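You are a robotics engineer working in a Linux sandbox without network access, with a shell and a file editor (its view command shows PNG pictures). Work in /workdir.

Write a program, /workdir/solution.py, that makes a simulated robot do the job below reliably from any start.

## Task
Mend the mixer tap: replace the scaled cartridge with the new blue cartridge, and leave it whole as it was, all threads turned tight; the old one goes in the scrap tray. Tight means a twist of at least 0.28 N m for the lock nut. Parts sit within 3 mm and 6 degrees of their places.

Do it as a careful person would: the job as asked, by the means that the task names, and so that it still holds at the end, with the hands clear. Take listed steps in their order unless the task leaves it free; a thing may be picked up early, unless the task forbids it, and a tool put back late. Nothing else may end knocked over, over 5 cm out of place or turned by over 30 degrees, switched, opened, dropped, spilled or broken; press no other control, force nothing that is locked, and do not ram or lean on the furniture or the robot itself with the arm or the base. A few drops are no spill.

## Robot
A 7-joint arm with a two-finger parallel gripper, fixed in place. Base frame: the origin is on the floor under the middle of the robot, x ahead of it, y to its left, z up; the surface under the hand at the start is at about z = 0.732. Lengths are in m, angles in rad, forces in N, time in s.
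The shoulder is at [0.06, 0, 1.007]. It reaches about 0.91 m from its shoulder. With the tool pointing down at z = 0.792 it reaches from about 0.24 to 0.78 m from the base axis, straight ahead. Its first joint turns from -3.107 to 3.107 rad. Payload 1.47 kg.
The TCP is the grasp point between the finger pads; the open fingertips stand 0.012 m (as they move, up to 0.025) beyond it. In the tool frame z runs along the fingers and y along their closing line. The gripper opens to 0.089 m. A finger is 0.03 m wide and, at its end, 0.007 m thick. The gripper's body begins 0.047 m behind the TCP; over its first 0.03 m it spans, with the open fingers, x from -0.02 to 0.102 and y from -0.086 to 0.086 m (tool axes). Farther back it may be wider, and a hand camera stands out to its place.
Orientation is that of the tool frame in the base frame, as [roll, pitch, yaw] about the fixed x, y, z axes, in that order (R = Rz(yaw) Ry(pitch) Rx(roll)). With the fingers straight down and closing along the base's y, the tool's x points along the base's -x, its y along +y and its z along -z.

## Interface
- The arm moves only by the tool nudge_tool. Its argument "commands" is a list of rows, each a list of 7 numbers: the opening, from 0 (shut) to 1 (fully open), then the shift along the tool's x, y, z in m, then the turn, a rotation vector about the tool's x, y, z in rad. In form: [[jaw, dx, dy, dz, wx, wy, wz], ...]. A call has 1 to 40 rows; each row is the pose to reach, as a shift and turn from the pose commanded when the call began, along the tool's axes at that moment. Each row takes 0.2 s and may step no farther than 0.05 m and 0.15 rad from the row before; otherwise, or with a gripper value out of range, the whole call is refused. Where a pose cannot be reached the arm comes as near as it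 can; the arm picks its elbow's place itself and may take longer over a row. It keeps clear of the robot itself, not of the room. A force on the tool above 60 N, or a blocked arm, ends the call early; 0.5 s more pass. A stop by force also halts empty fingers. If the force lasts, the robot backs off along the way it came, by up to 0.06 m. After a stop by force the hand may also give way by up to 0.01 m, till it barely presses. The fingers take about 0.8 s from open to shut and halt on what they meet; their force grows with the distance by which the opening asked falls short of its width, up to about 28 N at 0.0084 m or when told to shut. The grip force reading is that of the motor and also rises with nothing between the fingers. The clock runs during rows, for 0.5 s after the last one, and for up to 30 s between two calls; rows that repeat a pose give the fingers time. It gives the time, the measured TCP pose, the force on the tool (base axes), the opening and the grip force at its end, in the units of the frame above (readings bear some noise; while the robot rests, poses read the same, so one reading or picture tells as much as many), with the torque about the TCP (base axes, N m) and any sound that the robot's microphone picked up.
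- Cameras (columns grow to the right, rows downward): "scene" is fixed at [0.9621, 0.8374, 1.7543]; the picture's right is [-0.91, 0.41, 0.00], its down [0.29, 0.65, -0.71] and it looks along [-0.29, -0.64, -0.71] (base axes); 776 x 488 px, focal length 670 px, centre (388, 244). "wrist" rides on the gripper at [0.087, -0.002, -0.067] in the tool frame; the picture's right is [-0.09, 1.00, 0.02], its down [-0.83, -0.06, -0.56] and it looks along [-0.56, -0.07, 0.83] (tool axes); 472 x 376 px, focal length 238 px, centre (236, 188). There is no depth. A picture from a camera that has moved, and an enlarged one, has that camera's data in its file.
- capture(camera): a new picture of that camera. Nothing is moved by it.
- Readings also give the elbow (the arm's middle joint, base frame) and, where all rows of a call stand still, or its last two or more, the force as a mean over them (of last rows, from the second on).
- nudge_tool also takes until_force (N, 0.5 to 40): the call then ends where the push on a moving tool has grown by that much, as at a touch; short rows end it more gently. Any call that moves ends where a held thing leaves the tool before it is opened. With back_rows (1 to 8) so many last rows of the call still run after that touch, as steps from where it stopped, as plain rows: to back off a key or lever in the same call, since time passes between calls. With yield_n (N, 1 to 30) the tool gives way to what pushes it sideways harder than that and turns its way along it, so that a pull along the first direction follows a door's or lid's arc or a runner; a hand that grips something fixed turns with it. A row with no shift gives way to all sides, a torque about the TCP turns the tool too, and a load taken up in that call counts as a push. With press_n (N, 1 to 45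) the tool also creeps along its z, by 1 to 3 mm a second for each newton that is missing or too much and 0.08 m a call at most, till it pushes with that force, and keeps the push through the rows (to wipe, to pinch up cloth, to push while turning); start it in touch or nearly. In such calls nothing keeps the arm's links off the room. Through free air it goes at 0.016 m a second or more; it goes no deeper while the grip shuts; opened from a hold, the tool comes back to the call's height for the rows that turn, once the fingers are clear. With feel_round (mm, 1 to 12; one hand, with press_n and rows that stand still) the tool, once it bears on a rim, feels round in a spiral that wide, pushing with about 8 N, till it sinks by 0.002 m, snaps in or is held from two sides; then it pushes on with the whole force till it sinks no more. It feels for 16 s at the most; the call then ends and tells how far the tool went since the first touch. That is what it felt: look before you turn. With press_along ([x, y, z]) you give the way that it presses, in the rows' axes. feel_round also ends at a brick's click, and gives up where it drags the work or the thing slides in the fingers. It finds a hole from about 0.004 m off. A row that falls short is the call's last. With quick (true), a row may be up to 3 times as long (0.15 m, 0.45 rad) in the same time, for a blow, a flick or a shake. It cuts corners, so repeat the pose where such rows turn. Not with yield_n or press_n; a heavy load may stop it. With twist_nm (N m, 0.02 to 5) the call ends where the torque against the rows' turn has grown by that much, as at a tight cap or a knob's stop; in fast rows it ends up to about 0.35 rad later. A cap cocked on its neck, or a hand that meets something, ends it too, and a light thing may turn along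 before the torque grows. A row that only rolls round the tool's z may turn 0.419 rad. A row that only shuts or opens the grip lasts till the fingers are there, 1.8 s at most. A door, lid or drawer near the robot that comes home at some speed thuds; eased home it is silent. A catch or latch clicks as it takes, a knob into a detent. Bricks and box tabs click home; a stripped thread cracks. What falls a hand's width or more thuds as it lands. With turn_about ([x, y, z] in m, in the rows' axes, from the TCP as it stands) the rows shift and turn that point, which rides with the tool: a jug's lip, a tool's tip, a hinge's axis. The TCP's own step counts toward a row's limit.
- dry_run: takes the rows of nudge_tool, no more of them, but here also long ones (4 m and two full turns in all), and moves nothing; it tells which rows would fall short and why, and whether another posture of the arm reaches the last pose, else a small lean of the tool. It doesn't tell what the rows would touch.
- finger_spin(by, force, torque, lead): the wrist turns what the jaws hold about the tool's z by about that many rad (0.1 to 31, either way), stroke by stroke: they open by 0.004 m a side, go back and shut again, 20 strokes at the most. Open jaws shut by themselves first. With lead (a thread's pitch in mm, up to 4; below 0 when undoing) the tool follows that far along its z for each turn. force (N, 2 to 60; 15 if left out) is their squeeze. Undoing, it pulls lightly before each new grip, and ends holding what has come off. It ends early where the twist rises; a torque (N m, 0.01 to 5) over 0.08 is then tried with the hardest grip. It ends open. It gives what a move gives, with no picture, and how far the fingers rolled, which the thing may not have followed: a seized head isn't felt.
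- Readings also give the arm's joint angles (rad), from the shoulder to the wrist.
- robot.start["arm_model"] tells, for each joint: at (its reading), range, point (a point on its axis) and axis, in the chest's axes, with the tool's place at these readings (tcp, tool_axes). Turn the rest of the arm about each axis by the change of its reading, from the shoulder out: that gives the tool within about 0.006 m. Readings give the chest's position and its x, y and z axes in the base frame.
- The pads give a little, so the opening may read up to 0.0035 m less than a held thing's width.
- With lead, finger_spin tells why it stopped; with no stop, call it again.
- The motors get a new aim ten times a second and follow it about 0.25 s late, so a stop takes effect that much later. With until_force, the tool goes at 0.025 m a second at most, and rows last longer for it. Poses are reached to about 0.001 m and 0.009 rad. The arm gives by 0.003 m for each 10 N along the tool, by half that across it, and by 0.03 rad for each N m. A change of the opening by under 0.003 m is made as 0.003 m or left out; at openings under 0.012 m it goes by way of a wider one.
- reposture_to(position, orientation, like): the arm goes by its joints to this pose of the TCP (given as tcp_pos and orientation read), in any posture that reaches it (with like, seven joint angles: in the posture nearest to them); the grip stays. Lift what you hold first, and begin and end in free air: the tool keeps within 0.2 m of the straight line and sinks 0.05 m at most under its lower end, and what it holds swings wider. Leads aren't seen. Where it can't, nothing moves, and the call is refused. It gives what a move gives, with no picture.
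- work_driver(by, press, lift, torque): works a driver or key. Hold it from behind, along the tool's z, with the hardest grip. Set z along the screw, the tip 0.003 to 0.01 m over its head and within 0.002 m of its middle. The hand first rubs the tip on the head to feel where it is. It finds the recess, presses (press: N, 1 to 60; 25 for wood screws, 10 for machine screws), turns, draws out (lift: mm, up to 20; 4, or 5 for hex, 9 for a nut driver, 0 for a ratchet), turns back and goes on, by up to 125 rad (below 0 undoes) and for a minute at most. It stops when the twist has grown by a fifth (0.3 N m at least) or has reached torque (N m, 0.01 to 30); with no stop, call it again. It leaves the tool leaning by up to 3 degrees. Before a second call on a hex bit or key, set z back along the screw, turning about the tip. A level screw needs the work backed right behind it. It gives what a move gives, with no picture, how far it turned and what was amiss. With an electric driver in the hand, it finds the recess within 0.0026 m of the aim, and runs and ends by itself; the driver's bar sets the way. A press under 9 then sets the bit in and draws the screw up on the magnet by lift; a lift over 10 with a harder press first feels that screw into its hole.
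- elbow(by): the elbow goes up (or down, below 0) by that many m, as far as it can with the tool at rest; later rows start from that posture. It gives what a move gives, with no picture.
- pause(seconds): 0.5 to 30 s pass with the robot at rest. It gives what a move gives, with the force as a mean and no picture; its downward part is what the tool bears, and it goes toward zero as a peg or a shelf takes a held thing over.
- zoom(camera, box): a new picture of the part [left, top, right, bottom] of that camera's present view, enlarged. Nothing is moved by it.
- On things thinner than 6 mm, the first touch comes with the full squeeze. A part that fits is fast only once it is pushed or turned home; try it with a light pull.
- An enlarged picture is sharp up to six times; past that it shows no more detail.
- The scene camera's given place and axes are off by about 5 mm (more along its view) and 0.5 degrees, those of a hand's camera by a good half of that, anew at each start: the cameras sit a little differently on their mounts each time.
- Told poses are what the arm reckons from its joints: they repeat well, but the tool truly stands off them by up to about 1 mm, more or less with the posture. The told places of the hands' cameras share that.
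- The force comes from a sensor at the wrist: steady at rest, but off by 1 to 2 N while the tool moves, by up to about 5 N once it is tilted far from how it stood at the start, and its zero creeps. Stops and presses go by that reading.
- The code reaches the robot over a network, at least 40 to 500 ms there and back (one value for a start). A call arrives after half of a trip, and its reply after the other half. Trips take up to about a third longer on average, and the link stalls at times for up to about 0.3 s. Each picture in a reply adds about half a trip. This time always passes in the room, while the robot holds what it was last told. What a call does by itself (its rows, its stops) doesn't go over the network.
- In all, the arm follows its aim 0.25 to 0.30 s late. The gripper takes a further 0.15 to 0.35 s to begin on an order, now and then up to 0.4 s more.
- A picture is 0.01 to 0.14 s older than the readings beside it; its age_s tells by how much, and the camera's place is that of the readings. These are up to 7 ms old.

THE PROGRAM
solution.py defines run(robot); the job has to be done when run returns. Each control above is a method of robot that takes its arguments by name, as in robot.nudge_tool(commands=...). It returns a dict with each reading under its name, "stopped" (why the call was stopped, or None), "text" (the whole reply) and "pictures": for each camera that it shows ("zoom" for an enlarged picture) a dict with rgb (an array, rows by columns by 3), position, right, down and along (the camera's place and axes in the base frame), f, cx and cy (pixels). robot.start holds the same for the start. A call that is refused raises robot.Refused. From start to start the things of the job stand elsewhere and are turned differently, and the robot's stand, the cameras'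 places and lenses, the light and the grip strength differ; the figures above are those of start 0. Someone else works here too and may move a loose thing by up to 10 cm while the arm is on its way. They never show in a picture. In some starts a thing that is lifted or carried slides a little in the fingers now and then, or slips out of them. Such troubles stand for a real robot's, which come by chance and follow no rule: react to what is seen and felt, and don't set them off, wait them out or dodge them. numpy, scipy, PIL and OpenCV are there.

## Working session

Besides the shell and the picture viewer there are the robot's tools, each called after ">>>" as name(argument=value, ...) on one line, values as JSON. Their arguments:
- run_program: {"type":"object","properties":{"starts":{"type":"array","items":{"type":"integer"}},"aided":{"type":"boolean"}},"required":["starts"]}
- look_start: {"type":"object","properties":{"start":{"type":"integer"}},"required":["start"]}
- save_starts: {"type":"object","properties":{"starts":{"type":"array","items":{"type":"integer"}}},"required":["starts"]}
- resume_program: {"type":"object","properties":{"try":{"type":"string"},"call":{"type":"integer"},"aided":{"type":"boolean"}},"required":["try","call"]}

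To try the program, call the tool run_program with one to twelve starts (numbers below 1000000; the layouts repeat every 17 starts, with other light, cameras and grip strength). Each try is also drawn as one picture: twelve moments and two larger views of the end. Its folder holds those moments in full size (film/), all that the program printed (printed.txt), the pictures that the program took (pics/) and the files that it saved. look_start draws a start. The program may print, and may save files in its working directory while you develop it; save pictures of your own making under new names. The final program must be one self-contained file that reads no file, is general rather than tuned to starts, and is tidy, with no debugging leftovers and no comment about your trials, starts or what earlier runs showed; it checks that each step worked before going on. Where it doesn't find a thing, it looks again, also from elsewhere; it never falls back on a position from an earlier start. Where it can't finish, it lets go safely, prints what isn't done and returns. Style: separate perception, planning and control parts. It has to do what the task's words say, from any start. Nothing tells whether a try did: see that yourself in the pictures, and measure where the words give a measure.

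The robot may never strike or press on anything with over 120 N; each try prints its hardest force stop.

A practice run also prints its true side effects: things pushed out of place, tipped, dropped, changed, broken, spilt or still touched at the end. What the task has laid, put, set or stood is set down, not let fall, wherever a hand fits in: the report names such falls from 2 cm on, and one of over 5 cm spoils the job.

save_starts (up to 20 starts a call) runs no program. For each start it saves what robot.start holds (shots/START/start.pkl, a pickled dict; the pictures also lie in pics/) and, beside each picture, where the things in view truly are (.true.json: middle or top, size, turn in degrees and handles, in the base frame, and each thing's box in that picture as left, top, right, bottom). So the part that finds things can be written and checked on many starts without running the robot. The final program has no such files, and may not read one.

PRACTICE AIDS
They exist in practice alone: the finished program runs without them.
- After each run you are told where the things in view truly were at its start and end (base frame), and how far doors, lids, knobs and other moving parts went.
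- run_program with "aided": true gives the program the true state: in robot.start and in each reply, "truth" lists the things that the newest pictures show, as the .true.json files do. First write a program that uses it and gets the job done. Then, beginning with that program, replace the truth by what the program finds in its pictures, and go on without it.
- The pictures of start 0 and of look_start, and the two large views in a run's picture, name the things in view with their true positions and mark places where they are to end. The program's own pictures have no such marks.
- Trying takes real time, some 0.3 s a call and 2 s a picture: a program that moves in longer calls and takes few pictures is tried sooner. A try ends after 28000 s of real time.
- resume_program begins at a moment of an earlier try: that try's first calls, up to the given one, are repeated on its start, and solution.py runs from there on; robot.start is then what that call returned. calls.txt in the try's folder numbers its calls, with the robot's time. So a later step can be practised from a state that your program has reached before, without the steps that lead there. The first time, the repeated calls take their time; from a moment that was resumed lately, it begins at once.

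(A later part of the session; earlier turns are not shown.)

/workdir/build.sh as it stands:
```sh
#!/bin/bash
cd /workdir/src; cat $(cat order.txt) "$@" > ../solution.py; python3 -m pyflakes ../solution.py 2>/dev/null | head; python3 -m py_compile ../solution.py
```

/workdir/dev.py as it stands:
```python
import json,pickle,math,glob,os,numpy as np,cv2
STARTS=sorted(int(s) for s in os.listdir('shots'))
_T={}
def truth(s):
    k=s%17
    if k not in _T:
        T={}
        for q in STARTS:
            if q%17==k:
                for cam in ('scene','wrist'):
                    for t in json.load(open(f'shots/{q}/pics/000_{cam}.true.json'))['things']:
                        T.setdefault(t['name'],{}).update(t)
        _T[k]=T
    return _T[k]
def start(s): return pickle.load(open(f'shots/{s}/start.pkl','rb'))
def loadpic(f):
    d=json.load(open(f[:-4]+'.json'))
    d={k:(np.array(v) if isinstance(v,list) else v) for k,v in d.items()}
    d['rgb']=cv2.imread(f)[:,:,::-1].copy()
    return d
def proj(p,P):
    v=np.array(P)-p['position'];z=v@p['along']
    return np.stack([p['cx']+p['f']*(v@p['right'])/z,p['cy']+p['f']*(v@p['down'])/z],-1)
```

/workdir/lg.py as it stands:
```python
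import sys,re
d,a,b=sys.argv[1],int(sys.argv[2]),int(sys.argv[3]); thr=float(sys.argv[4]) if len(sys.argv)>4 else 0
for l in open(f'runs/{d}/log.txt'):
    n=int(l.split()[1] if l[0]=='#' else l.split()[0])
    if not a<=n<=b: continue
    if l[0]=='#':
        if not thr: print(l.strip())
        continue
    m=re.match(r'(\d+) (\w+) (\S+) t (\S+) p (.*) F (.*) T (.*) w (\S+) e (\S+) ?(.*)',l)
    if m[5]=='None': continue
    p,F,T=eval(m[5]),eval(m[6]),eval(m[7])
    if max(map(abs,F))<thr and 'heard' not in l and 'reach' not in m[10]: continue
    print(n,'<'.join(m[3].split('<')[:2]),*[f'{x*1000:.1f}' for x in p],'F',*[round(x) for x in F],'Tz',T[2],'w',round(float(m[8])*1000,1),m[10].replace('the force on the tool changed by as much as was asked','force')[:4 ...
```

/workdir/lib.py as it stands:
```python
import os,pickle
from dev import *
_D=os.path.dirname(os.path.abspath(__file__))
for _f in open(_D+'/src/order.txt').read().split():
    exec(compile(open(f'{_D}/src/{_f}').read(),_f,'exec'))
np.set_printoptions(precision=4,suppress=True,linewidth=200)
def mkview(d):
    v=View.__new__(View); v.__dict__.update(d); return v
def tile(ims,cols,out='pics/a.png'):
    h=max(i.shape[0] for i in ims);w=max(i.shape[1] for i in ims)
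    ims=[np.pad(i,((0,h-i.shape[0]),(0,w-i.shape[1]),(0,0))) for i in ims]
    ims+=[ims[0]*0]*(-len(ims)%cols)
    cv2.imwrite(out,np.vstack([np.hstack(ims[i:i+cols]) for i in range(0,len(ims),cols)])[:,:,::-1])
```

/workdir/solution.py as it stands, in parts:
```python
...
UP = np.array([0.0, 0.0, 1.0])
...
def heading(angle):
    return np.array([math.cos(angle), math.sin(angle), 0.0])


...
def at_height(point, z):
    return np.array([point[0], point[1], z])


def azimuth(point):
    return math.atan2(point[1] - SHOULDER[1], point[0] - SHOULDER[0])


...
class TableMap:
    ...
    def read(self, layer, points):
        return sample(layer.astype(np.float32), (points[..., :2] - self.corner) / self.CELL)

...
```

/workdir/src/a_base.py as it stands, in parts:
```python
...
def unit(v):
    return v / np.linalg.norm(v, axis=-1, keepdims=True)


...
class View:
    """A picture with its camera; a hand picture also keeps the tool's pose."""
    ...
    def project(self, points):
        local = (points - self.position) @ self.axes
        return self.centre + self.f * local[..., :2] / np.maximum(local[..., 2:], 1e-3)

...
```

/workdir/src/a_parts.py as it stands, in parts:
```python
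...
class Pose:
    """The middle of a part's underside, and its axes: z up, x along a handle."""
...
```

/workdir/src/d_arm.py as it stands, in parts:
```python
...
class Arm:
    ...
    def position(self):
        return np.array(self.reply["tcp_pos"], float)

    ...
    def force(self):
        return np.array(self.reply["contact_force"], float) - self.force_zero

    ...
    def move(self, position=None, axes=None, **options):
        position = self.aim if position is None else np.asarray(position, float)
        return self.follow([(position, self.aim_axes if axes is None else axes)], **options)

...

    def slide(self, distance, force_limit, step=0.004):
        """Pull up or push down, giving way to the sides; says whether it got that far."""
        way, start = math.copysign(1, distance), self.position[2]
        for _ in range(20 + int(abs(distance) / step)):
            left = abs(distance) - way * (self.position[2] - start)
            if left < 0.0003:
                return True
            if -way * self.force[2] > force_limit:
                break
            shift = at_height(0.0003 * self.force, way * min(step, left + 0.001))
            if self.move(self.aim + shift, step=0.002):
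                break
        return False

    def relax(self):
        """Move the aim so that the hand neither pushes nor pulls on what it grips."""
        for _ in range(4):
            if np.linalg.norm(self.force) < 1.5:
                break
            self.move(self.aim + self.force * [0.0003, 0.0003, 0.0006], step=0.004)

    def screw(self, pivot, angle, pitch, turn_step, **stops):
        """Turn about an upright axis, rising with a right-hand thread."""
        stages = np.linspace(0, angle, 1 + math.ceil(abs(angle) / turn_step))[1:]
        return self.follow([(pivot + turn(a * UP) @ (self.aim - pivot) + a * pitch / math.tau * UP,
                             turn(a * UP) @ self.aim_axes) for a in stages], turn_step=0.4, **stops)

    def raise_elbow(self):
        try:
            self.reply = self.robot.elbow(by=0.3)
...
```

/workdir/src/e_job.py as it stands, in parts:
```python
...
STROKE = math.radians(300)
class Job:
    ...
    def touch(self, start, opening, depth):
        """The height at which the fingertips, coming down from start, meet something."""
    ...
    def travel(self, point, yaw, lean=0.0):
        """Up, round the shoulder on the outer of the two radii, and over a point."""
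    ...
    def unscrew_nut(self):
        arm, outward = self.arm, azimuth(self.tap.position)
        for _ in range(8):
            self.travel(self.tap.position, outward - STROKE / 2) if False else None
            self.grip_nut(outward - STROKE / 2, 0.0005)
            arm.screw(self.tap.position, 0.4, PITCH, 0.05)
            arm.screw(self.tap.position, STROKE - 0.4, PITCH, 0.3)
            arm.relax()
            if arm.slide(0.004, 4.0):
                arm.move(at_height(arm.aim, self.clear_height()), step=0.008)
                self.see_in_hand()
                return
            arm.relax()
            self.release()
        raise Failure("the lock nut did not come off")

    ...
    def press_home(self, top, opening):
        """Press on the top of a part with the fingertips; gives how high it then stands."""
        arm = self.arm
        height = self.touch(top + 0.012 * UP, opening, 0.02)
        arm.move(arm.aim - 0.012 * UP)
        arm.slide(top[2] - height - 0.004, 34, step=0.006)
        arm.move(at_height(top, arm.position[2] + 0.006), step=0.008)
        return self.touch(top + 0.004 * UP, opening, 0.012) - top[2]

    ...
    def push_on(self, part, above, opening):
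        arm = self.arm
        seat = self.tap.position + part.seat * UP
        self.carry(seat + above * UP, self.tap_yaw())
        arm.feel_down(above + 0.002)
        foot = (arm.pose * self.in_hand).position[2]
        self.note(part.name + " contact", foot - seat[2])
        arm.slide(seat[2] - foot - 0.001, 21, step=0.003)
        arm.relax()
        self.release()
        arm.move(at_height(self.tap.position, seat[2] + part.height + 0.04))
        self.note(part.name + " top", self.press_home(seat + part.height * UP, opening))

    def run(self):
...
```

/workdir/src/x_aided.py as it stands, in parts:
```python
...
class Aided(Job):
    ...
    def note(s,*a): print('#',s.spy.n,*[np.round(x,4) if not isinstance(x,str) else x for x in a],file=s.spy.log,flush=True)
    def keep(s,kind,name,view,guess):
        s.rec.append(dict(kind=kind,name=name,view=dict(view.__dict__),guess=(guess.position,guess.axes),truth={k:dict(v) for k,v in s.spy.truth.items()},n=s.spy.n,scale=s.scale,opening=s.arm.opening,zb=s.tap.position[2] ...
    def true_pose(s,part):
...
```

```bash
cd /workdir && python3 - <<'E'
s=open('src/d_arm.py').read()
a=s.index('    def slide('); b=s.index('    def screw(')
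s=s[:a]+'''    def slide(self, distance, force_limit, step=0.004):
        """Pull up or push down, giving way to the sides; true once that far or snapped home."""
        way, start, load = math.copysign(1, distance), self.position[2], self.force[2]
        outward = heading(azimuth(self.aim))
        for _ in range(25 + int(abs(distance) / step)):
            left = abs(distance) - way * (self.position[2] - start)
            if left < 0.0003:
                return True
            if -way * self.force[2] > force_limit:
                break
            # A growing upright load bends the arm outwards or inwards.
            side = 0.0003 * self.force - 0.00015 * np.clip(self.force[2] - load, -5, 5) * outward
            load = self.force[2]
            if self.move(self.aim + at_height(side, way * min(step, left + 0.002)), step=0.002):
                break
            if way < 0 and "snap" in self.reply["text"]:
                return True
        return False

    def relax(self):
        """Move the aim so that the hand neither pushes nor pulls on what it grips."""
        if abs(self.force[2]) > 3:
            self.move(self.position, step=0.006)
        for _ in range(3):
            if np.linalg.norm(self.force) < 1.8:
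                break
            self.move(self.aim + self.force * [0.0003, 0.0003, 0.0006], step=0.004)

'''+s[b:]
open('src/d_arm.py','w').write(s)
s=open('src/e_job.py').read()
s=s.replace('''            self.travel(self.tap.position, outward - STROKE / 2) if False else None
''','')
s=s.replace('''            if arm.slide(0.004, 4.0):
''','''            if arm.slide(0.004, 3.5):
                self.in_hand.position[2] -= 0.004
''')
s=s.replace("arm.slide(top[2] - height - 0.004, 34, step=0.006)","arm.slide(top[2] - height - 0.004, 30)")
s=s.replace('''        arm.slide(seat[2] - foot - 0.001, 21, step=0.003)
''','''        arm.slide(seat[2] - foot - 0.001, 21, step=0.003)
        snapped = "snap" in arm.reply["text"]
''')
s=s.replace('''        self.note(part.name + " top", self.press_home(seat + part.height * UP, opening))
''','''        top = seat + part.height * UP
        if snapped:
            self.note(part.name + " top (snapped)", self.touch(top + 0.005 * UP, opening, 0.012) - top[2])
        else:
            self.note(part.name + " top", self.press_home(top, opening))
''')
open('src/e_job.py','w').write(s)
s=open('src/x_aided.py').read()
s=s.replace("view=dict(view.__dict__),","view=dict(view.__dict__,rgb=cv2.imencode('.png',view.rgb)[1]),")
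open('src/x_aided.py','w').write(s)
s=open('lib.py').read()
s=s.replace("v.__dict__.update(d); return v","v.__dict__.update(d)\n    if v.rgb.ndim<3: v.rgb=cv2.imdecode(v.rgb,1)\n    return v")
open('lib.py','w').write(s)
E
./build.sh x_aided.py
```

```text
(no output)
```

>>> run_program(starts=[200,201,202,203,205,206,207,208,209,210,211,212], aided=true)

```text
start 200: the program ran to its end; ended at 196 s after 141 calls; force stops 0; side effects: none; picture: runs/024_start200/film.png
truly, at the start (base frame, m): blue cartridge middle [0.145, 0.644, 0.771], turned -44.0 degrees; cover dome middle [0.44, 0.545, 0.857], turned -137.0 degrees; tap lever middle [0.417, 0.57, 0.883], turned -137.0 degrees; scrap tray top [0.576, 0.423, 0.733], turned -99.0 degrees; mixer tap leaflet middle [0.328, 0.328, 0.853], turned 145.0 degrees; scrap tray middle [0.576, 0.423, 0.74], turned -99.0 degrees; mixer tap middle [0.418, 0.568, 0.788], turned -137.0 degrees
truly, at the end (base frame, m): blue cartridge middle [0.145, 0.644, 0.771], turned -44.0 degrees; lock nut middle [0.443, 0.544, 0.864], turned 111.0 degrees; cover dome middle [0.07, 0.581, 0.731], turned -42.0 degrees; tap lever middle [0.252, 0.635, 0.742], turned -87.0 degrees; scaled cartridge middle [0.441, 0.545, 0.845], turned -137.0 degrees; scrap tray top [0.576, 0.423, 0.733], turned -99.0 degrees; mixer tap middle [0.418, 0.568, 0.788], turned -137.0 degrees; green work board middle [0.435, 0.597, 0.725], turned 145.0 degrees; mixer tap leaflet middle [0.328, 0.328, 0.853], turned 145.0 degrees; scrap tray middle [0.576, 0.423, 0.74], turned -99.0 degrees
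FAIL lost nut

start 201: the program ran to its end; ended at 608 s after 447 calls; force stops 0; side effects: none; picture: runs/024_start201/film.png
truly, at the start (base frame, m): blue cartridge middle [0.223, 0.634, 0.779], turned -7.0 degrees; cover dome middle [0.431, 0.461, 0.868], turned -121.0 degrees; tap lever middle [0.4, 0.479, 0.895], turned -121.0 degrees; scrap tray top [0.539, 0.305, 0.74], turned -34.0 degrees; scrap tray middle [0.539, 0.305, 0.747], turned -34.0 degrees; mixer tap leaflet middle [0.245, 0.308, 0.859], turned 136.0 degrees; mixer tap middle [0.402, 0.477, 0.797], turned -121.0 degrees; green work board middle [0.432, 0.507, 0.731], turned 139.0 degrees
truly, at the end (base frame, m): cover dome middle [0.43, 0.461, 0.868], turned -113.0 degrees; tap lever middle [0.4, 0.48, 0.895], turned -122.0 degrees; scaled cartridge middle [0.539, 0.306, 0.783], turned 123.0 degrees; scrap tray top [0.539, 0.306, 0.74], turned -34.0 degrees; mixer tap middle [0.402, 0.479, 0.797], turned -122.0 degrees; green work board middle [0.432, 0.507, 0.731], turned 139.0 degrees; scrap tray middle [0.539, 0.306, 0.747], turned -34.0 degrees; mixer tap leaflet middle [0.245, 0.308, 0.859], turned 136.0 degrees
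done

start 202: the program ran to its end; ended at 413 s after 286 calls; force stops 0; side effects: none; picture: runs/024_start202/film.png
truly, at the start (base frame, m): blue cartridge middle [0.609, 0.338, 0.789], turned 94.0 degrees; cover dome middle [0.603, 0.093, 0.868], turned -166.0 degrees; tap lever middle [0.595, 0.124, 0.891], turned -166.0 degrees; scrap tray top [0.546, -0.115, 0.754], turned -81.0 degrees
truly, at the end (base frame, m): blue cartridge middle [0.607, 0.091, 0.856], turned 168.0 degrees; lock nut middle [0.731, 0.064, 0.759], turned 173.0 degrees; cover dome middle [0.714, 0.137, 0.76], turned 102.0 degrees; tap lever middle [0.669, -0.035, 0.762], turned 22.0 degrees; scaled cartridge middle [0.546, -0.114, 0.793], turned 62.0 degrees; scrap tray top [0.546, -0.115, 0.754], turned -81.0 degrees; mixer tap middle [0.599, 0.119, 0.804], turned -164.0 degrees; green work board middle [0.631, 0.098, 0.745], turned 89.0 degrees; mixer tap leaflet middle [0.372, 0.147, 0.873], turned 92.0 degrees; scrap tray middle [0.546, -0.115, 0.761], turned -81.0 degrees
FAIL lost nut

start 203: the program ran to its end; ended at 639 s after 462 calls; force stops 0; side effects: none; picture: runs/024_start203/film.png
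truly, at the start (base frame, m): blue cartridge middle [0.366, 0.657, 0.776], turned -77.0 degrees; cover dome middle [0.469, 0.497, 0.854], turned -139.0 degrees; tap lever middle [0.448, 0.521, 0.877], turned -139.0 degrees; scrap tray top [0.581, 0.294, 0.741], turned 27.0 degrees; mixer tap leaflet middle [0.313, 0.331, 0.86], turned 132.0 degrees; scrap tray middle [0.581, 0.294, 0.748], turned 27.0 degrees; mixer tap middle [0.45, 0.519, 0.791], turned -139.0 degrees; green work board middle [0.495, 0.527, 0.732], turned 129.0 degrees
truly, at the end (base frame, m): cover dome middle [0.469, 0.497, 0.854], turned -117.0 degrees; tap lever middle [0.446, 0.518, 0.879], turned -133.0 degrees; scaled cartridge middle [0.58, 0.294, 0.78], turned 125.0 degrees; scrap tray top [0.58, 0.294, 0.741], turned 27.0 degrees; mixer tap middle [0.45, 0.519, 0.791], turned -139.0 degrees; green work board middle [0.495, 0.527, 0.732], turned 129.0 degrees; mixer tap leaflet middle [0.313, 0.331, 0.86], turned 132.0 degrees; scrap tray middle [0.58, 0.294, 0.748], turned 27.0 degrees
done

start 205: the program ran to its end; ended at 206 s after 141 calls; force stops 0; side effects: none; picture: runs/024_start205/film.png
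truly, at the start (base frame, m): blue cartridge middle [0.234, 0.689, 0.78], turned -26.0 degrees; cover dome middle [0.372, 0.545, 0.861], turned -129.0 degrees; tap lever middle [0.346, 0.565, 0.885], turned -129.0 degrees; scrap tray top [0.476, 0.398, 0.745], turned 138.0 degrees; mixer tap leaflet middle [0.219, 0.372, 0.863], turned 143.0 degrees
truly, at the end (base frame, m): blue cartridge middle [0.234, 0.689, 0.78], turned -26.0 degrees; lock nut middle [0.305, 0.594, 0.828], turned 75.0 degrees; cover dome middle [0.609, 0.398, 0.741], turned 104.0 degrees; tap lever middle [0.524, 0.533, 0.753], turned 161.0 degrees; scaled cartridge middle [0.372, 0.544, 0.849], turned -129.0 degrees; scrap tray top [0.476, 0.398, 0.745], turned 138.0 degrees; mixer tap middle [0.349, 0.563, 0.796], turned -129.0 degrees; green work board middle [0.359, 0.593, 0.736], turned 143.0 degrees; mixer tap leaflet middle [0.219, 0.372, 0.863], turned 143.0 degrees; scrap tray middle [0.476, 0.398, 0.752], turned 138.0 degrees
FAIL lost nut

start 206: the simulator could not run this start; take another

start 207: the program ran to its end; ended at 426 s after 312 calls; force stops 2, the hardest at 89 N; side effects: tap body was pushed out of place; tap body is still touched; picture: runs/024_start207/film.png
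truly, at the start (base frame, m): blue cartridge middle [0.601, 0.42, 0.78], turned 77.0 degrees; cover dome middle [0.592, 0.123, 0.868], turned 175.0 degrees; tap lever middle [0.595, 0.158, 0.894], turned 175.0 degrees; scrap tray top [0.625, -0.054, 0.741], turned -34.0 degrees; mixer tap leaflet middle [0.366, 0.104, 0.86], turned 102.0 degrees; mixer tap middle [0.595, 0.156, 0.797], turned 175.0 degrees; scrap tray middle [0.625, -0.054, 0.748], turned -34.0 degrees; green work board middle [0.627, 0.166, 0.732], turned 103.0 degrees
truly, at the end (base frame, m): blue cartridge middle [0.669, 0.036, 0.773], turned -14.0 degrees; lock nut middle [0.608, -0.054, 0.886], turned -50.0 degrees; cover dome middle [0.672, 0.299, 0.748], turned 139.0 degrees; tap lever middle [0.753, 0.052, 0.75], turned 30.0 degrees; scaled cartridge middle [0.608, -0.054, 0.876], turned 84.0 degrees; mixer tap middle [0.64, -0.057, 0.819], turned 84.0 degrees; scrap tray middle [0.627, -0.055, 0.748], turned -34.0 degrees; green work board middle [0.628, 0.166, 0.732], turned 103.0 degrees; mixer tap leaflet middle [0.366, 0.104, 0.86], turned 102.0 degrees; face cloth middle [0.609, -0.395, 0.745], its own corners [[0.554, -0.409, 0.73], [0.554, -0.303, 0.745], [0.602, -0.271, 0.756], [0.58, -0.521, 0.73]], 29% lying open
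FAIL the nut was not gripped

start 208: the program ran to its end; ended at 441 s after 295 calls; force stops 2, the hardest at 73 N; side effects: tap body was pushed out of place; picture: runs/024_start208/film.png
truly, at the start (base frame, m): blue cartridge middle [0.291, 0.612, 0.785], turned 106.0 degrees; cover dome middle [0.446, 0.447, 0.864], turned -147.0 degrees; tap lever middle [0.429, 0.473, 0.887], turned -147.0 degrees; scrap tray top [0.545, 0.249, 0.751], turned -84.0 degrees; face cloth middle [0.653, -0.064, 0.756], its own corners [[0.607, -0.097, 0.74], [0.569, 0.002, 0.756], [0.603, 0.049, 0.766], [0.671, -0.193, 0.74]], 29% lying open; scrap tray middle [0.545, 0.249, 0.757], turned -84.0 degrees
truly, at the end (base frame, m): blue cartridge middle [0.754, 0.002, 0.754], turned -75.0 degrees; lock nut middle [0.593, 0.075, 0.746], turned 154.0 degrees; cover dome middle [0.488, 0.352, 0.757], turned 40.0 degrees; tap lever middle [0.597, 0.386, 0.759], turned 61.0 degrees; scaled cartridge middle [0.536, 0.104, 0.875], turned -172.0 degrees; scrap tray top [0.543, 0.254, 0.751], turned -84.0 degrees; mixer tap middle [0.528, 0.153, 0.81], turned -171.0 degrees; scrap tray middle [0.543, 0.254, 0.757], turned -84.0 degrees; face cloth middle [0.653, -0.064, 0.756], its own corners [[0.607, -0.097, 0.74], [0.569, 0.002, 0.756], [0.603, 0.049, 0.766], [0.671, -0.193, 0.74]], 29% lying open; green work board middle [0.472, 0.467, 0.742], turned 124.0 degrees; mixer tap leaflet middle [0.206, 0.385, 0.87], turned 124.0 degrees
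FAIL the nut was not gripped

start 209: the program ran to its end; ended at 670 s after 429 calls; force stops 0; side effects: none; picture: runs/024_start209/film.png
truly, at the start (base frame, m): blue cartridge middle [0.448, 0.565, 0.786], turned 48.0 degrees; cover dome middle [0.622, 0.349, 0.873], turned -167.0 degrees; tap lever middle [0.614, 0.383, 0.899], turned -167.0 degrees; scrap tray top [0.67, 0.197, 0.748], turned -58.0 degrees; mixer tap leaflet middle [0.403, 0.24, 0.866], turned 122.0 degrees; mixer tap middle [0.615, 0.38, 0.803], turned -167.0 degrees
truly, at the end (base frame, m): cover dome middle [0.623, 0.349, 0.873], turned -85.0 degrees; tap lever middle [0.616, 0.383, 0.899], turned -168.0 degrees; scaled cartridge middle [0.671, 0.197, 0.79], turned 114.0 degrees; scrap tray top [0.67, 0.197, 0.748], turned -58.0 degrees; mixer tap middle [0.615, 0.38, 0.803], turned -166.0 degrees; scrap tray middle [0.67, 0.197, 0.755], turned -58.0 degrees; green work board middle [0.616, 0.399, 0.739], turned 123.0 degrees; mixer tap leaflet middle [0.403, 0.24, 0.866], turned 122.0 degrees
done

start 210: the program ran to its end; ended at 603 s after 446 calls; force stops 0; side effects: none; picture: runs/024_start210/film.png
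truly, at the start (base frame, m): blue cartridge middle [0.235, 0.718, 0.783], turned 178.0 degrees; cover dome middle [0.366, 0.542, 0.865], turned -131.0 degrees; tap lever middle [0.341, 0.564, 0.889], turned -131.0 degrees; scrap tray top [0.515, 0.435, 0.747], turned -110.0 degrees; mixer tap leaflet middle [0.29, 0.307, 0.866], turned 146.0 degrees
truly, at the end (base frame, m): cover dome middle [0.366, 0.543, 0.865], turned -123.0 degrees; tap lever middle [0.341, 0.564, 0.89], turned -131.0 degrees; scaled cartridge middle [0.515, 0.436, 0.787], turned 134.0 degrees; scrap tray top [0.515, 0.435, 0.747], turned -110.0 degrees; mixer tap middle [0.343, 0.563, 0.799], turned -131.0 degrees; green work board middle [0.38, 0.581, 0.739], turned 146.0 degrees; scrap tray middle [0.515, 0.435, 0.754], turned -110.0 degrees; mixer tap leaflet middle [0.29, 0.307, 0.866], turned 146.0 degrees
done

start 211: the program ran to its end; ended at 464 s after 311 calls; force stops 0; side effects: tap nut on the floor; tap body was pushed out of place; picture: runs/024_start211/film.png
truly, at the start (base frame, m): blue cartridge middle [0.044, 0.658, 0.79], turned -124.0 degrees; cover dome middle [0.34, 0.57, 0.874], turned -128.0 degrees; tap lever middle [0.314, 0.591, 0.899], turned -128.0 degrees; scrap tray top [0.441, 0.428, 0.752], turned 29.0 degrees; scrap tray middle [0.441, 0.428, 0.759], turned 29.0 degrees; mixer tap leaflet middle [0.164, 0.379, 0.871], turned 146.0 degrees; mixer tap middle [0.316, 0.59, 0.806], turned -128.0 degrees; green work board middle [0.317, 0.613, 0.744], turned 147.0 degrees
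truly, at the end (base frame, m): blue cartridge middle [0.377, 0.433, 0.78], turned -83.0 degrees; lock nut middle [1.76, -0.001, 0.029], turned 159.0 degrees; cover dome middle [0.633, 0.441, 0.749], turned 177.0 degrees; tap lever middle [0.489, 0.566, 0.761], turned 166.0 degrees; scaled cartridge middle [0.786, 0.328, 0.756], turned -54.0 degrees; scrap tray top [0.442, 0.427, 0.752], turned 30.0 degrees; mixer tap middle [0.531, 0.525, 0.822], turned 169.0 degrees; scrap tray middle [0.442, 0.427, 0.759], turned 30.0 degrees; green work board middle [0.317, 0.613, 0.744], turned 147.0 degrees; mixer tap leaflet middle [0.164, 0.379, 0.871], turned 146.0 degrees; face cloth middle [0.693, 0.196, 0.757], its own corners [[0.663, 0.147, 0.742], [0.59, 0.224, 0.757], [0.602, 0.28, 0.768], [0.759, 0.085, 0.742]], 29% lying open
FAIL the nut was not gripped

start 212: the program ran to its end; ended at 570 s after 411 calls; force stops 0; side effects: none; picture: runs/024_start212/film.png
truly, at the start (base frame, m): blue cartridge middle [0.442, 0.524, 0.788], turned 47.0 degrees; cover dome middle [0.521, 0.357, 0.871], turned -134.0 degrees; tap lever middle [0.497, 0.38, 0.896], turned -134.0 degrees; scrap tray top [0.619, 0.142, 0.751], turned -33.0 degrees; mixer tap leaflet middle [0.281, 0.274, 0.869], turned 123.0 degrees; scrap tray middle [0.619, 0.142, 0.758], turned -33.0 degrees; mixer tap middle [0.499, 0.378, 0.804], turned -134.0 degrees; green work board middle [0.542, 0.382, 0.742], turned 123.0 degrees
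truly, at the end (base frame, m): cover dome middle [0.521, 0.357, 0.871], turned -44.0 degrees; tap lever middle [0.497, 0.38, 0.896], turned -134.0 degrees; scaled cartridge middle [0.62, 0.141, 0.791], turned 134.0 degrees; scrap tray top [0.619, 0.142, 0.751], turned -33.0 degrees; mixer tap middle [0.499, 0.378, 0.804], turned -134.0 degrees; green work board middle [0.542, 0.382, 0.742], turned 123.0 degrees; scrap tray middle [0.619, 0.142, 0.758], turned -33.0 degrees; mixer tap leaflet middle [0.281, 0.274, 0.869], turned 123.0 degrees
done
```

```bash
cd /workdir; for s in 200 201 202 203 205 207 208 209 210 211 212; do echo "== $s: $(grep '^#' runs/024_start$s/log.txt | grep -v ' tap \[' | sed 's/^# //; s/0\.0/.0/g; s/  */ /g' | tr '\n' ';')"; done; python3 lg.py 024_start200 128 141;  python3 lg.py 024_start205 130 141; python3 lg.py 024_start202 276 286
```

```text
== 200: 
== 201: 46 SLID lever [ .0004 -.0009 .0034];70 SLID dome [ .001 -.0012 .0004];79 SLID dome [-.0012 -.0003 -.0011];165 SLID old cartridge [ .001 -.0012 .0003];187 SLID old cartridge [-.0022 -.0002 .0006];215 SLID new cartridge [ .0021 -0. .0002];219 cartridge contact -.0034;239 cartridge in [-.001 .0007 -.0429];266 stem .0017;290 SLID nut [.0016 .0004 .0012];294 nut contact [-.0005 .0002 .0147];337 turns 3.4097;338 twist .09 .0408;339 twist 0.51 .0408;346 nut top .0007;364 SLID dome [-0. -.0015 .0004];368 SLID dome [ .0009 .0016 -.0001];372 dome contact .0023;399 dome top .0005;417 SLID lever [-.0001 -.0016 -.0008];425 lever contact .0152;441 lever top (snapped) -.0001;
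== 202: 45 SLID lever [-.0014 -.0003 -.0009];48 SLID lever [.0026 .0009 .0003];68 SLID dome [-.0015 -.0004 -.0003];78 SLID dome [ .0008 .0014 -.0003];149 SLID nut [-.0003 -.0012 -.001 ];152 SLID nut [ .0007 .0035 -.0009];172 SLID old cartridge [-.0015 -.0004 .0001];192 SLID old cartridge [ .0019 .0015 -0. ];217 tilt new cartridge 2;221 tilt new cartridge 2;221 SLID new cartridge [-.0009 -.0017 .0001];225 cartridge contact -.0039;237 cartridge in [ .0003 .0004 -.0368];265 stem -.0003;283 SLID nut [-.0006 .0011 .0011];
== 203: 47 tilt lever 4;169 SLID nut [ .0005 -.0004 -.0016];240 cartridge contact -.0038;251 cartridge in [ .0005 .001 -.0358];280 stem -.0004;307 nut contact [ .0004 -.0002 .0005];349 turns 3.5009;350 twist 0.37 .0359;351 twist 0.44 .0359;352 twist 0.48 .0359;353 twist 0.53 .0363;360 nut top .0005;384 dome contact .0106;403 dome top (snapped) .0003;423 SLID lever [-.0016 0. .0008];427 lever contact .0007;456 lever top .0015;
== 205: 139 SLID nut [ .0008 -.0003 .0015];
== 207: 158 SLID nut [.0007 .0004 .0017];165 MOVED nut [-.0002 -.0001 .0021];197 tilt old cartridge 6;197 SLID old cartridge [-.0016 -.0003 -.0001];201 tilt old cartridge 8;208 MOVED old cartridge [-.0033 -.0001 .0022];226 SLID new cartridge [-.0009 .0009 -.0008];230 tilt new cartridge 5;234 cartridge contact -.0115;247 cartridge in [-.0012 .0005 -.0191];276 stem .021;301 nut contact [.0003 .0001 .0211];
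== 208: 177 tilt old cartridge 4;182 tilt old cartridge 6;189 tilt old cartridge 9;189 MOVED old cartridge [-.0039 -.0045 .0042];210 tilt new cartridge 2;214 cartridge contact .0213;229 cartridge in [.0051 .0034 .0203];259 stem .0225;276 SLID nut [ .0011 -.0009 -.0004];280 SLID nut [-0. .0025 .0008];284 nut contact [ .0025 -.0017 .0312];
== 209: 40 SLID lever [ .0012 -.0011 -.0005];51 SLID lever [-.0016 -.0012 .0002];195 SLID old cartridge [-.001 -.0011 .0025];202 MOVED old cartridge [ .0004 -.0001 .002 ];221 SLID new cartridge [.0011 .0002 .0038];225 cartridge contact -.012;233 cartridge in [ .0003 .0006 -.0383];260 stem -.0005;286 nut contact [ .0001 -.0001 -.0012];318 turns 2.9056;320 twist 0.36 .04;321 twist 0.56 .04;328 nut top .0006;346 SLID dome [ .0003 -.0006 -.0019];353 dome contact .0021;382 dome top .0;399 SLID lever [ .0007 -.0018 .0006];407 lever contact .0152;423 lever top (snapped) .0;
== 210: 48 SLID lever [ .0018 -.0002 -.0004];55 MOVED lever [ .0012 -.0015 .0002];214 cartridge contact -.0103;222 cartridge in [ .0001 .0005 -.0356];250 stem -.0006;278 nut contact [-.0007 -0. -0. ];312 turns 3.1896;313 twist 0.38 .0385;314 twist 0.46 .0385;315 twist 0.4 .038;316 twist 0.28 .038;317 twist 0.28 .0377;318 twist 0.32 .0372;319 twist 0.55 .0372;326 nut top .0007;354 dome contact .0112;387 dome top -.0;411 lever contact .0019;440 lever top .0011;
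== 211: 194 tilt old cartridge 5;200 tilt old cartridge 6;200 SLID old cartridge [-.0014 .0003 .001 ];207 tilt old cartridge 2;207 MOVED old cartridge [.0009 .0003 .0018];224 SLID new cartridge [.0004 .0012 .0011];227 tilt new cartridge 3;227 SLID new cartridge [-.0012 .0028 .0002];231 cartridge contact .0208;245 cartridge in [.0043 .0081 .0205];276 stem .019;300 nut contact [.0036 .0039 .048 ];
== 212: 169 SLID old cartridge [-.0003 .0011 -.0012];189 SLID old cartridge [ .0011 -.0011 .0011];221 cartridge contact -.0042;232 cartridge in [-.0005 -.0002 -.0385];261 stem -.0005;288 nut contact [ .0004 -.0002 .0011];320 turns 2.9275;321 twist 0.4 .038;322 twist 0.48 .038;323 twist 0.6 .038;330 nut top .0006;357 dome contact .0015;368 dome top (snapped) -.0001;395 lever contact .0011;405 lever top (snapped) .0;
128 relax<unscrew_nut 439.9 545.6 875.9 F 1 1 -1 Tz 0.02 w 40.8 
129 set_opening<release 440.0 545.4 876.9 F 0 0 0 Tz 0.0 w 58.0 
130 set_opening<grip_nut 439.9 545.4 876.9 F 0 0 0 Tz 0.0 w 58.0 
131 grip_nut<unscrew_nut 440.0 545.8 880.0 F 0 0 0 Tz 0.01 w 58.0 
132 screw<grip_nut 440.2 545.3 880.2 F 0 0 0 Tz 0.01 w 58.0 
133 screw<grip_nut 439.7 545.1 879.6 F 0 0 0 Tz 0.0 w 58.0 
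134 close_in<grip_nut 439.8 545.0 879.6 F 0 0 0 Tz 0.0 w 58.0 
135 close_in<grip_nut 439.9 545.3 873.2 F 0 0 0 Tz 0.01 w 58.0 
136 set_opening<grip 439.9 545.3 873.5 F 0 0 0 Tz 0.0 w 40.8 
137 screw<unscrew_nut 439.9 545.3 873.7 F 0 0 0 Tz 0.01 w 40.8 
138 screw<unscrew_nut 439.8 545.5 874.8 F 1 3 0 Tz -0.01 w 40.8 
139 screw<unscrew_nut 440.0 545.2 875.3 F 0 0 1 Tz 0.0 w 40.8 
140 slide<unscrew_nut 439.9 544.8 879.5 F 0 0 -1 Tz 0.0 w 40.8 
141 unscrew_nut 440.4 545.1 942.0 F 0 0 0 Tz 0.0 w 0.8 stopped in row 8: the held thing left th
130 close_in<grip_nut 372.4 544.5 884.3 F 0 0 0 Tz 0.0 w 55.7 
131 close_in<grip_nut 372.2 545.5 879.2 F 0 0 0 Tz 0.01 w 55.7 
132 set_opening<grip 372.6 545.1 878.6 F 0 0 0 Tz 0.0 w 38.0 
133 screw<unscrew_nut 372.3 545.0 878.7 F 0 0 0 Tz 0.01 w 38.0 
134 screw<unscrew_nut 372.6 543.9 879.4 F -1 -3 0 Tz -0.02 w 38.0 
135 screw<unscrew_nut 373.0 545.2 879.6 F 0 0 0 Tz 0.01 w 38.0 
136 slide<unscrew_nut 372.8 545.0 883.3 F 0 0 -1 Tz 0.01 w 38.0 
137 slide<unscrew_nut 373.0 545.2 886.5 F 0 0 -1 Tz 0.01 w 38.0 
138 unscrew_nut 372.7 545.3 943.8 F 0 0 -1 Tz 0.01 w 38.0 
# 139 SLID nut [ 0.0008 -0.0003  0.0015]
140 travel<carry 372.7 545.2 944.6 F 0 0 -1 Tz 0.01 w 38.0 
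141 sweep<travel 256.2 622.7 944.3 F 0 0 -1 Tz 0.01 w 0.0 stopped in row 5: the held thing left th
276 close_in<pick_up 737.6 34.0 814.2 F 0 0 1 Tz 0.02 w 60.3 
277 close_in<pick_up 738.3 33.7 808.9 F 0 0 0 Tz 0.01 w 60.9 
279 pick_up 738.5 33.7 783.7 F 0 0 0 Tz 0.02 w 60.3 
281 set_opening<grip 738.5 34.1 784.1 F 0 0 0 Tz 0.02 w 36.0 
282 pick_up 738.0 34.4 813.8 F 0 0 0 Tz 0.01 w 36.0 
# 283 SLID nut [-0.0006  0.0011  0.0011]
284 travel<carry 737.7 34.4 954.2 F 0 0 0 Tz 0.01 w 36.0 
285 sweep<travel 731.0 69.8 954.6 F 0 0 0 Tz 0.02 w 0.0 heard: thud | stopped in row 12: the hel
286 sweep<travel 604.6 89.8 954.4 F 0 0 0 Tz 0.01 w 0.0 
```

```bash
cd /workdir && python3 lg.py 024_start207 178 201 | cut -c1-90; python3 lg.py 024_start207 228 250| cut -c1-90; python3 lg.py 024_start207 300 312; grep -h "^30[2-9] " runs/024_start207/log.txt | cut -d' ' -f1,20- | cut -c1-200
```

```text
179 slide<pull_off 591.0 122.9 884.9 F 3 0 -8 Tz -0.1 w 24.7 
180 slide<pull_off 592.5 123.5 887.3 F 0 0 -14 Tz -0.05 w 24.7 
181 slide<pull_off 593.6 123.3 896.2 F 0 0 -13 Tz 0.01 w 24.7 
182 slide<pull_off 594.3 123.5 899.8 F 0 0 -15 Tz 0.0 w 24.7 
183 slide<pull_off 594.4 123.8 904.4 F 0 0 -15 Tz 0.01 w 24.7 
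184 slide<pull_off 593.7 123.6 908.0 F 0 0 -15 Tz 0.0 w 24.7 
185 slide<pull_off 594.2 122.9 912.1 F 0 0 -15 Tz 0.0 w 24.7 
186 slide<pull_off 593.7 123.2 916.3 F 0 0 -15 Tz 0.0 w 24.7 
187 slide<pull_off 594.0 123.5 920.4 F 0 0 -15 Tz 0.0 w 24.7 
188 slide<pull_off 593.9 123.4 923.9 F 0 0 -15 Tz 0.0 w 24.7 
189 slide<pull_off 593.8 123.6 928.5 F 0 0 -15 Tz 0.0 w 24.7 
190 slide<pull_off 593.8 123.3 932.3 F 0 0 -15 Tz 0.0 w 24.7 
191 slide<pull_off 593.9 123.4 936.1 F 0 0 -15 Tz 0.0 w 24.7 
192 relax<pull_off 593.9 123.5 936.2 F 0 0 -15 Tz 0.0 w 24.7 
193 relax<pull_off 593.7 123.2 927.0 F 0 0 -15 Tz 0.0 w 24.7 
194 relax<pull_off 593.4 123.2 918.3 F 0 0 -15 Tz 0.01 w 24.7 
195 relax<pull_off 593.4 122.7 909.4 F 0 0 -15 Tz 0.0 w 24.7 
196 pull_off 593.4 123.3 949.1 F 0 0 -15 Tz 0.0 w 24.7 
# 197 tilt old cartridge 6
# 197 SLID old cartridge [-0.0016 -0.0003 -0.0001]
198 sweep<travel 595.5 -50.7 948.8 F 0 -1 -14 Tz -0.02 w 24.7 
200 sweep<travel 626.0 -53.6 948.2 F 0 0 -15 Tz 0.0 w 24.7 
# 201 tilt old cartridge 8
228 sweep<travel 725.5 -62.4 941.5 F 0 0 -1 Tz 0.0 w 24.7 stops so far: 2, the hardest at 
229 sweep<travel 643.9 -54.4 943.7 F 2 0 -1 Tz 0.0 w 24.7 stops so far: 2, the hardest at 
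# 230 tilt new cartridge 5
231 carry<insert_cartridge 643.7 -54.9 943.9 F 2 -1 -2 Tz 0.0 w 24.7 stops so far: 2, the 
232 close_in<carry 644.4 -54.9 934.6 F 2 -1 0 Tz 0.0 w 24.7 stops so far: 2, the hardest a
233 close_in<carry 644.2 -54.1 928.4 F 3 0 -1 Tz 0.0 w 24.7 stops so far: 2, the hardest a
234 feel_down<insert_cartridge 644.7 -54.1 912.3 F 3 0 0 Tz 0.0 w 24.7 stops so far: 2, th
# 234 cartridge contact -0.0115
235 slide<insert_cartridge 644.0 -54.2 908.3 F 2 0 -1 Tz 0.01 w 24.7 stops so far: 2, the 
236 slide<insert_cartridge 644.2 -54.1 907.2 F -2 0 4 Tz 0.01 w 24.7 stops so far: 2, the 
237 slide<insert_cartridge 644.1 -54.0 907.0 F -1 0 8 Tz 0.01 w 24.7 stops so far: 2, the 
238 slide<insert_cartridge 643.7 -54.0 906.8 F 2 0 12 Tz -0.01 w 24.7 stops so far: 2, the
239 slide<insert_cartridge 643.5 -54.1 906.5 F 0 0 17 Tz 0.0 w 24.7 stops so far: 2, the h
240 slide<insert_cartridge 643.2 -54.1 906.3 F 0 0 21 Tz 0.01 w 24.7 stops so far: 2, the 
241 slide<insert_cartridge 643.0 -54.0 906.0 F 0 0 26 Tz 0.02 w 24.7 stops so far: 2, the 
242 slide<insert_cartridge 643.1 -54.1 906.0 F 0 0 31 Tz 0.0 w 24.7 stops so far: 2, the h
243 slide<insert_cartridge 642.8 -54.0 905.9 F 1 -1 35 Tz 0.03 w 24.7 stops so far: 2, the
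244 slide<insert_cartridge 642.4 -53.9 904.2 F 2 0 37 Tz 0.08 w 24.7 stops so far: 2, the 
245 slide<insert_cartridge 642.4 -53.9 903.6 F -1 0 42 Tz 0.06 w 24.7 stops so far: 2, the
246 relax<insert_cartridge 643.1 -54.1 904.6 F 2 0 1 Tz 0.0 w 24.7 stops so far: 2, the ha
247 relax<insert_cartridge 642.9 -54.0 904.7 F 2 0 0 Tz 0.0 w 24.7 stops so far: 2, the ha
# 247 cartridge in [-0.0012  0.0005 -0.0191]
248 set_opening<release 642.0 -53.6 904.7 F 0 0 0 Tz 0.0 w 42.7 
249 insert_cartridge 641.4 -53.8 950.0 F 0 0 0 Tz 0.01 w 42.7 stops so far: 2, the hardest
250 sweep<travel 592.7 -50.7 949.7 F 0 0 0 Tz 0.01 w 42.7 stops so far: 2, the hardest at 
300 close_in<carry 606.2 -52.4 910.8 F -1 2 0 Tz 0.02 w 40.1 stops so far: 2, the hardest at 89 N
301 feel_down<screw_on_nut 606.2 -52.5 910.8 F 0 1 0 Tz 0.03 w 40.1 stops so far: 2, the hardest at 89 N | s
# 301 nut contact [0.0003 0.0001 0.0211]
302 screw_on_nut 606.3 -52.5 910.8 F -2 0 3 Tz 0.03 w 40.1 stops so far: 2, the hardest at 89 N
303 screw<screw_on_nut 608.6 -53.8 910.0 F -1 1 3 Tz 0.03 w 40.1 stops so far: 2, the hardest at 89 N
304 screw<screw_on_nut 606.7 -53.9 909.6 F -2 1 4 Tz 0.04 w 40.1 stops so far: 2, the hardest at 89 N
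305 set_opening<release 606.7 -53.9 909.6 F 0 0 0 Tz 0.01 w 58.8 
306 set_opening<grip_nut 606.7 -53.9 909.6 F 0 0 0 Tz 0.01 w 58.8 
307 grip_nut<screw_on_nut 607.0 -52.6 890.0 F 0 0 0 Tz 0.0 w 58.8 stops so far: 2, the hardest at 89 N
308 screw<grip_nut 607.1 -52.6 890.2 F 0 0 0 Tz 0.01 w 58.8 stops so far: 2, the hardest at 89 N
309 screw<grip_nut 607.0 -53.6 889.6 F 0 0 0 Tz 0.0 w 58.8 stops so far: 2, the hardest at 89 N
310 close_in<grip_nut 607.3 -53.7 890.7 F 0 0 0 Tz 0.01 w 58.8 stops so far: 2, the hardest at 89 N
311 close_in<grip_nut 607.1 -52.2 884.3 F -1 0 0 Tz 0.01 w 58.8 stops so far: 2, the hardest at 89 N
312 set_opening<grip 606.9 -52.4 884.4 F -1 0 0 Tz 0.0 w 51.6 
302 e 1.2649 stops so far: 2, the hardest at 89 N
303 e 1.2712 stops so far: 2, the hardest at 89 N
304 e 1.266 stops so far: 2, the hardest at 89 N
305 e 1.266 mean force: [-0.29, -0.02, 0.06] | stops so far: 2, the hardest at 89 N
306 e 1.266 mean force: [-0.34, -0.08, -0.07] | stops so far: 2, the hardest at 89 N
307 e 1.262 stops so far: 2, the hardest at 89 N
308 e 1.2689 stops so far: 2, the hardest at 89 N
309 e 1.2611 stops so far: 2, the hardest at 89 N
```

```bash
cd /workdir && cat >> lib.py <<'E'
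def recs(d):
    R=pickle.load(open(f'{_D}/runs/{d}/rec.pkl','rb'))
    for r in R['rec']: r['view']=mkview(r['view']); r['guess']=Pose(*r['guess']); r['run']=d
    return R['rec']
def label(im,t):
    im=np.ascontiguousarray(im).copy(); cv2.putText(im,t,(3,14),0,.45,(255,0,255),1,cv2.LINE_AA); return im
def half(im,k=.6): return cv2.resize(im,None,fx=k,fy=k,interpolation=cv2.INTER_AREA)
E
python3 - <<'E'
from lib import *
ims=[]
for s in (207,208,203):
    for r in recs(f'024_start{s}'):
        if r['kind']=='hand' and (('cartridge' in r['name'] and s!=203) or (r['name']=='lever' and s==203)): ims.append(label(half(r['view'].rgb,.7),f"{s} {r['n']}"))
tile(ims,5)
E
```

```text
(no output)
```

View /workdir/pics/a.png

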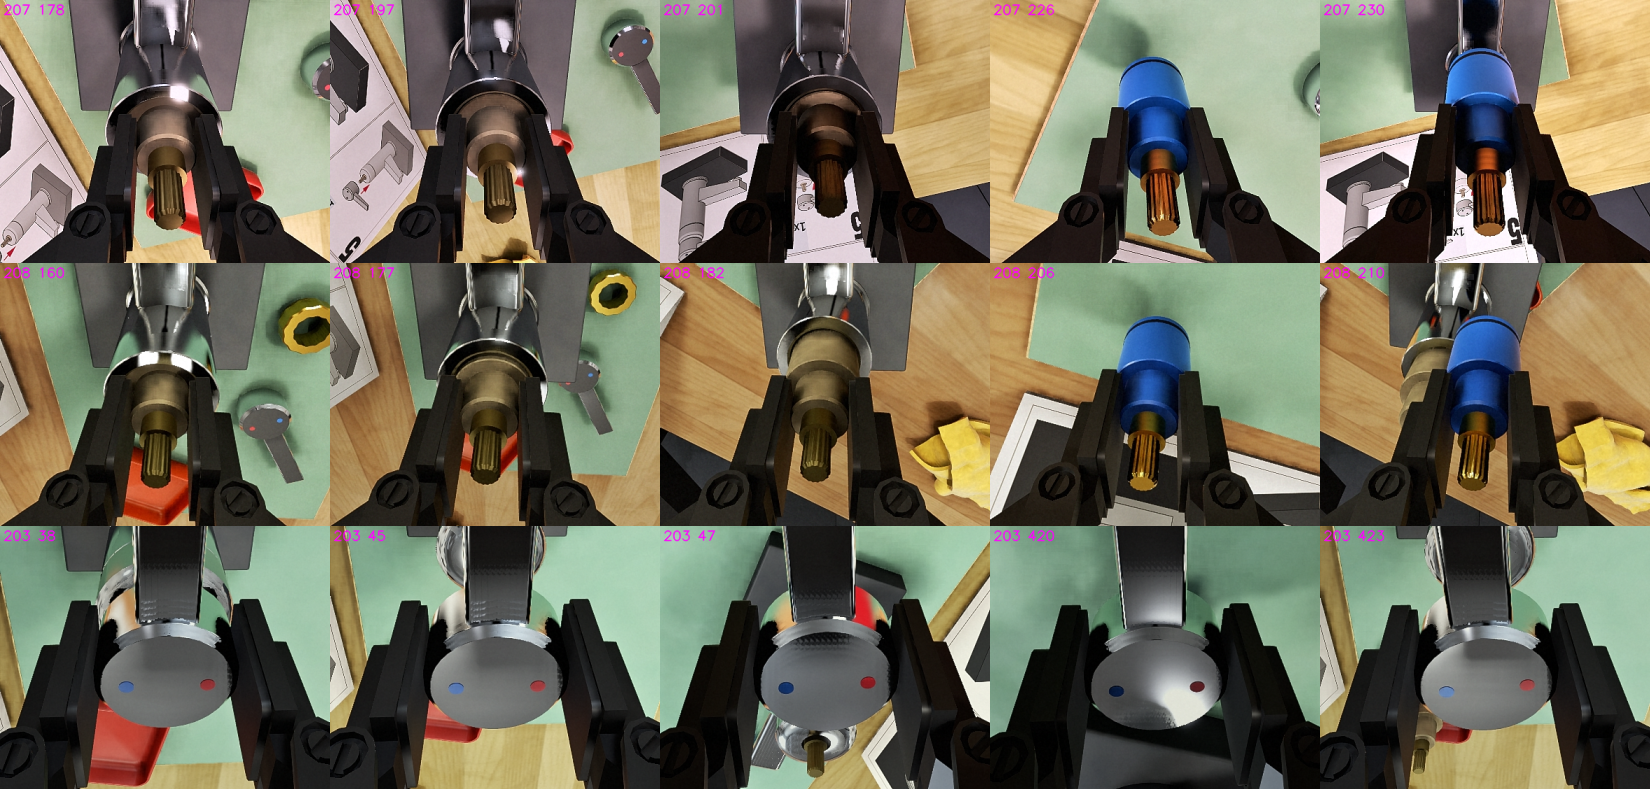

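```bash
cd /workdir && cat > t6.py <<'E'
import re,glob,sys
for d in sorted(glob.glob('runs/02[34]_*/log.txt')):
    seq=[];cur=None
    for l in open(d):
        m=re.match(r'(\d+) (\w+) (\S+) t (\S+) p (.*) F (.*) T (.*) w (\S+) e (\S+) ?(.*)',l)
        if not m or m[5]=='None': continue
        k=m[3].split('<')
        if k[0]=='slide' and k[1] in('pull_off','insert_cartridge'):
            if cur is None: cur=[m[1]+':']; seq.append(cur)
            cur.append(str(round(eval(m[6])[2]))+('*' if 'heard' in l else ''))
        else: cur=None
    print(d[5:-8],' | '.join(' '.join(c[:17]) for c in seq))
E
python3 t6.py; python3 - <<'E'
from lib import *
R=pickle.load(open('runs/024_start201/rec.pkl','rb'))
p=start(5)['pictures']['scene']; v=View(p); T=truth(5)['mixer tap leaflet']
a=math.radians(T['yaw']); e1=heading(a); e2=heading(a-math.pi/2); c=np.array(T['centre'])
foot=at_height(c+e2*.0965,T['foot_top_z'][0]); up=unit(-e2*.134+.265*UP)
P=foot+np.arange(-.22,.22,.0005)[None,:,None]*e1+np.arange(.30,-.01,-.0005)[:,None,None]*up
im=cv2.remap(v.rgb,v.project(P).astype(np.float32),None,cv2.INTER_CUBIC); tile([im],1)
E
```

```text
023_start0 41: -6 -1* 0 -1 -1 -1 | 76: -8 0* 0 0 | 169: -5 -7 -7 -7 -7 -7 -7 -7 -6 -6 0 -1 -1 | 222: 4 8 13 16 14 18 20 19 20 19 19 19 19 19
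023_start9 39: 0* -1 -1 0 -1 0 | 71: -5 0* 0 0 0 | 172: -7 -12 -12 -12 -12 -11 -12 -12 -8 0 -1 -1 | 224: 6 10 13 13 16 19 20 19 19 19 19 19 19
024_start200 40: -8 -1* 0 -1 -1 | 68: 0* 0 -1 0
024_start201 40: 0* -1 -1 -1 -1 | 71: -7 0* -1 -1 | 166: -7 -9 -9 -9 -8 -9 -9 -9 -7 -7 -1 -1 -1 | 220: 3 9 15 20 25 24 28 32 32 32 31 32 32 33 33 32
024_start202 39: -8 -2* -1 -1 -1 | 69: -7 -1* 0 0 0 | 173: -7 -14 -14 -14 -14 -14 -14 -14 3 -1 0 0 | 226: 7 9 10 14 14 15 15 14 15 15 15
024_start203 39: -7 0* 0 0 0 | 67: -5 0* 0 -1 | 190: -6 -10 -10 -10 -9 -10 -10 -7 0 1 | 241: 6 6 9 10 10 10 10 10 9 10
024_start205 39: -8 -2* -1 -1 -1 | 69: -1* 0 0 0
024_start207 40: -1* -1 -1 -1 -1 | 72: 0* 0 0 0 | 179: -8 -14 -13 -15 -15 -15 -15 -15 -15 -15 -15 -15 -15 | 235: -1 4 8 12 17 21 26 31 35 37 42
024_start208 40: -7 -2* -1 -1 -1 | 71: -4 0* 0 0 0 | 161: -7 -14 -15 -16 -16 -16 -16 -16 -16 -16 -16 | 215: 6 10 16 21 26 31 36 40 45 50 3
024_start209 41: -6 -1* -1 -1 -1 -1 | 71: -1* 0 0 -1 -1 | 176: -3 -3 -3 -2 -2 -3 -2 -3 -2 -2 -1 -1 | 226: 0 1 1 0 0 0 1
024_start210 40: -7 -1* -1 -1 -1 | 68: -6 0* 0 0 0 | 164: -3 -3 -3 -3 -2 -4 -4 -3 -2 0 0 | 215: 4 3 3 4 3 3 4
024_start211 40: -8 1* 2 0 0 | 70: -7 0* 0 0 | 177: -5 -16 -16 -19 -18 -19 -19 -19 -19 -19 -19 -18 | 232: 6 10 15 20 24 29 33 38 42 47 3
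024_start212 40: -1* -1 -1 -1 -1 | 71: -1* 0 0 0 | 170: -4 -3 -3 -3 -4 -4 -3 -4 -2 0 0 0 | 222: 4 4 6 6 6 6 6 6 6 6
```

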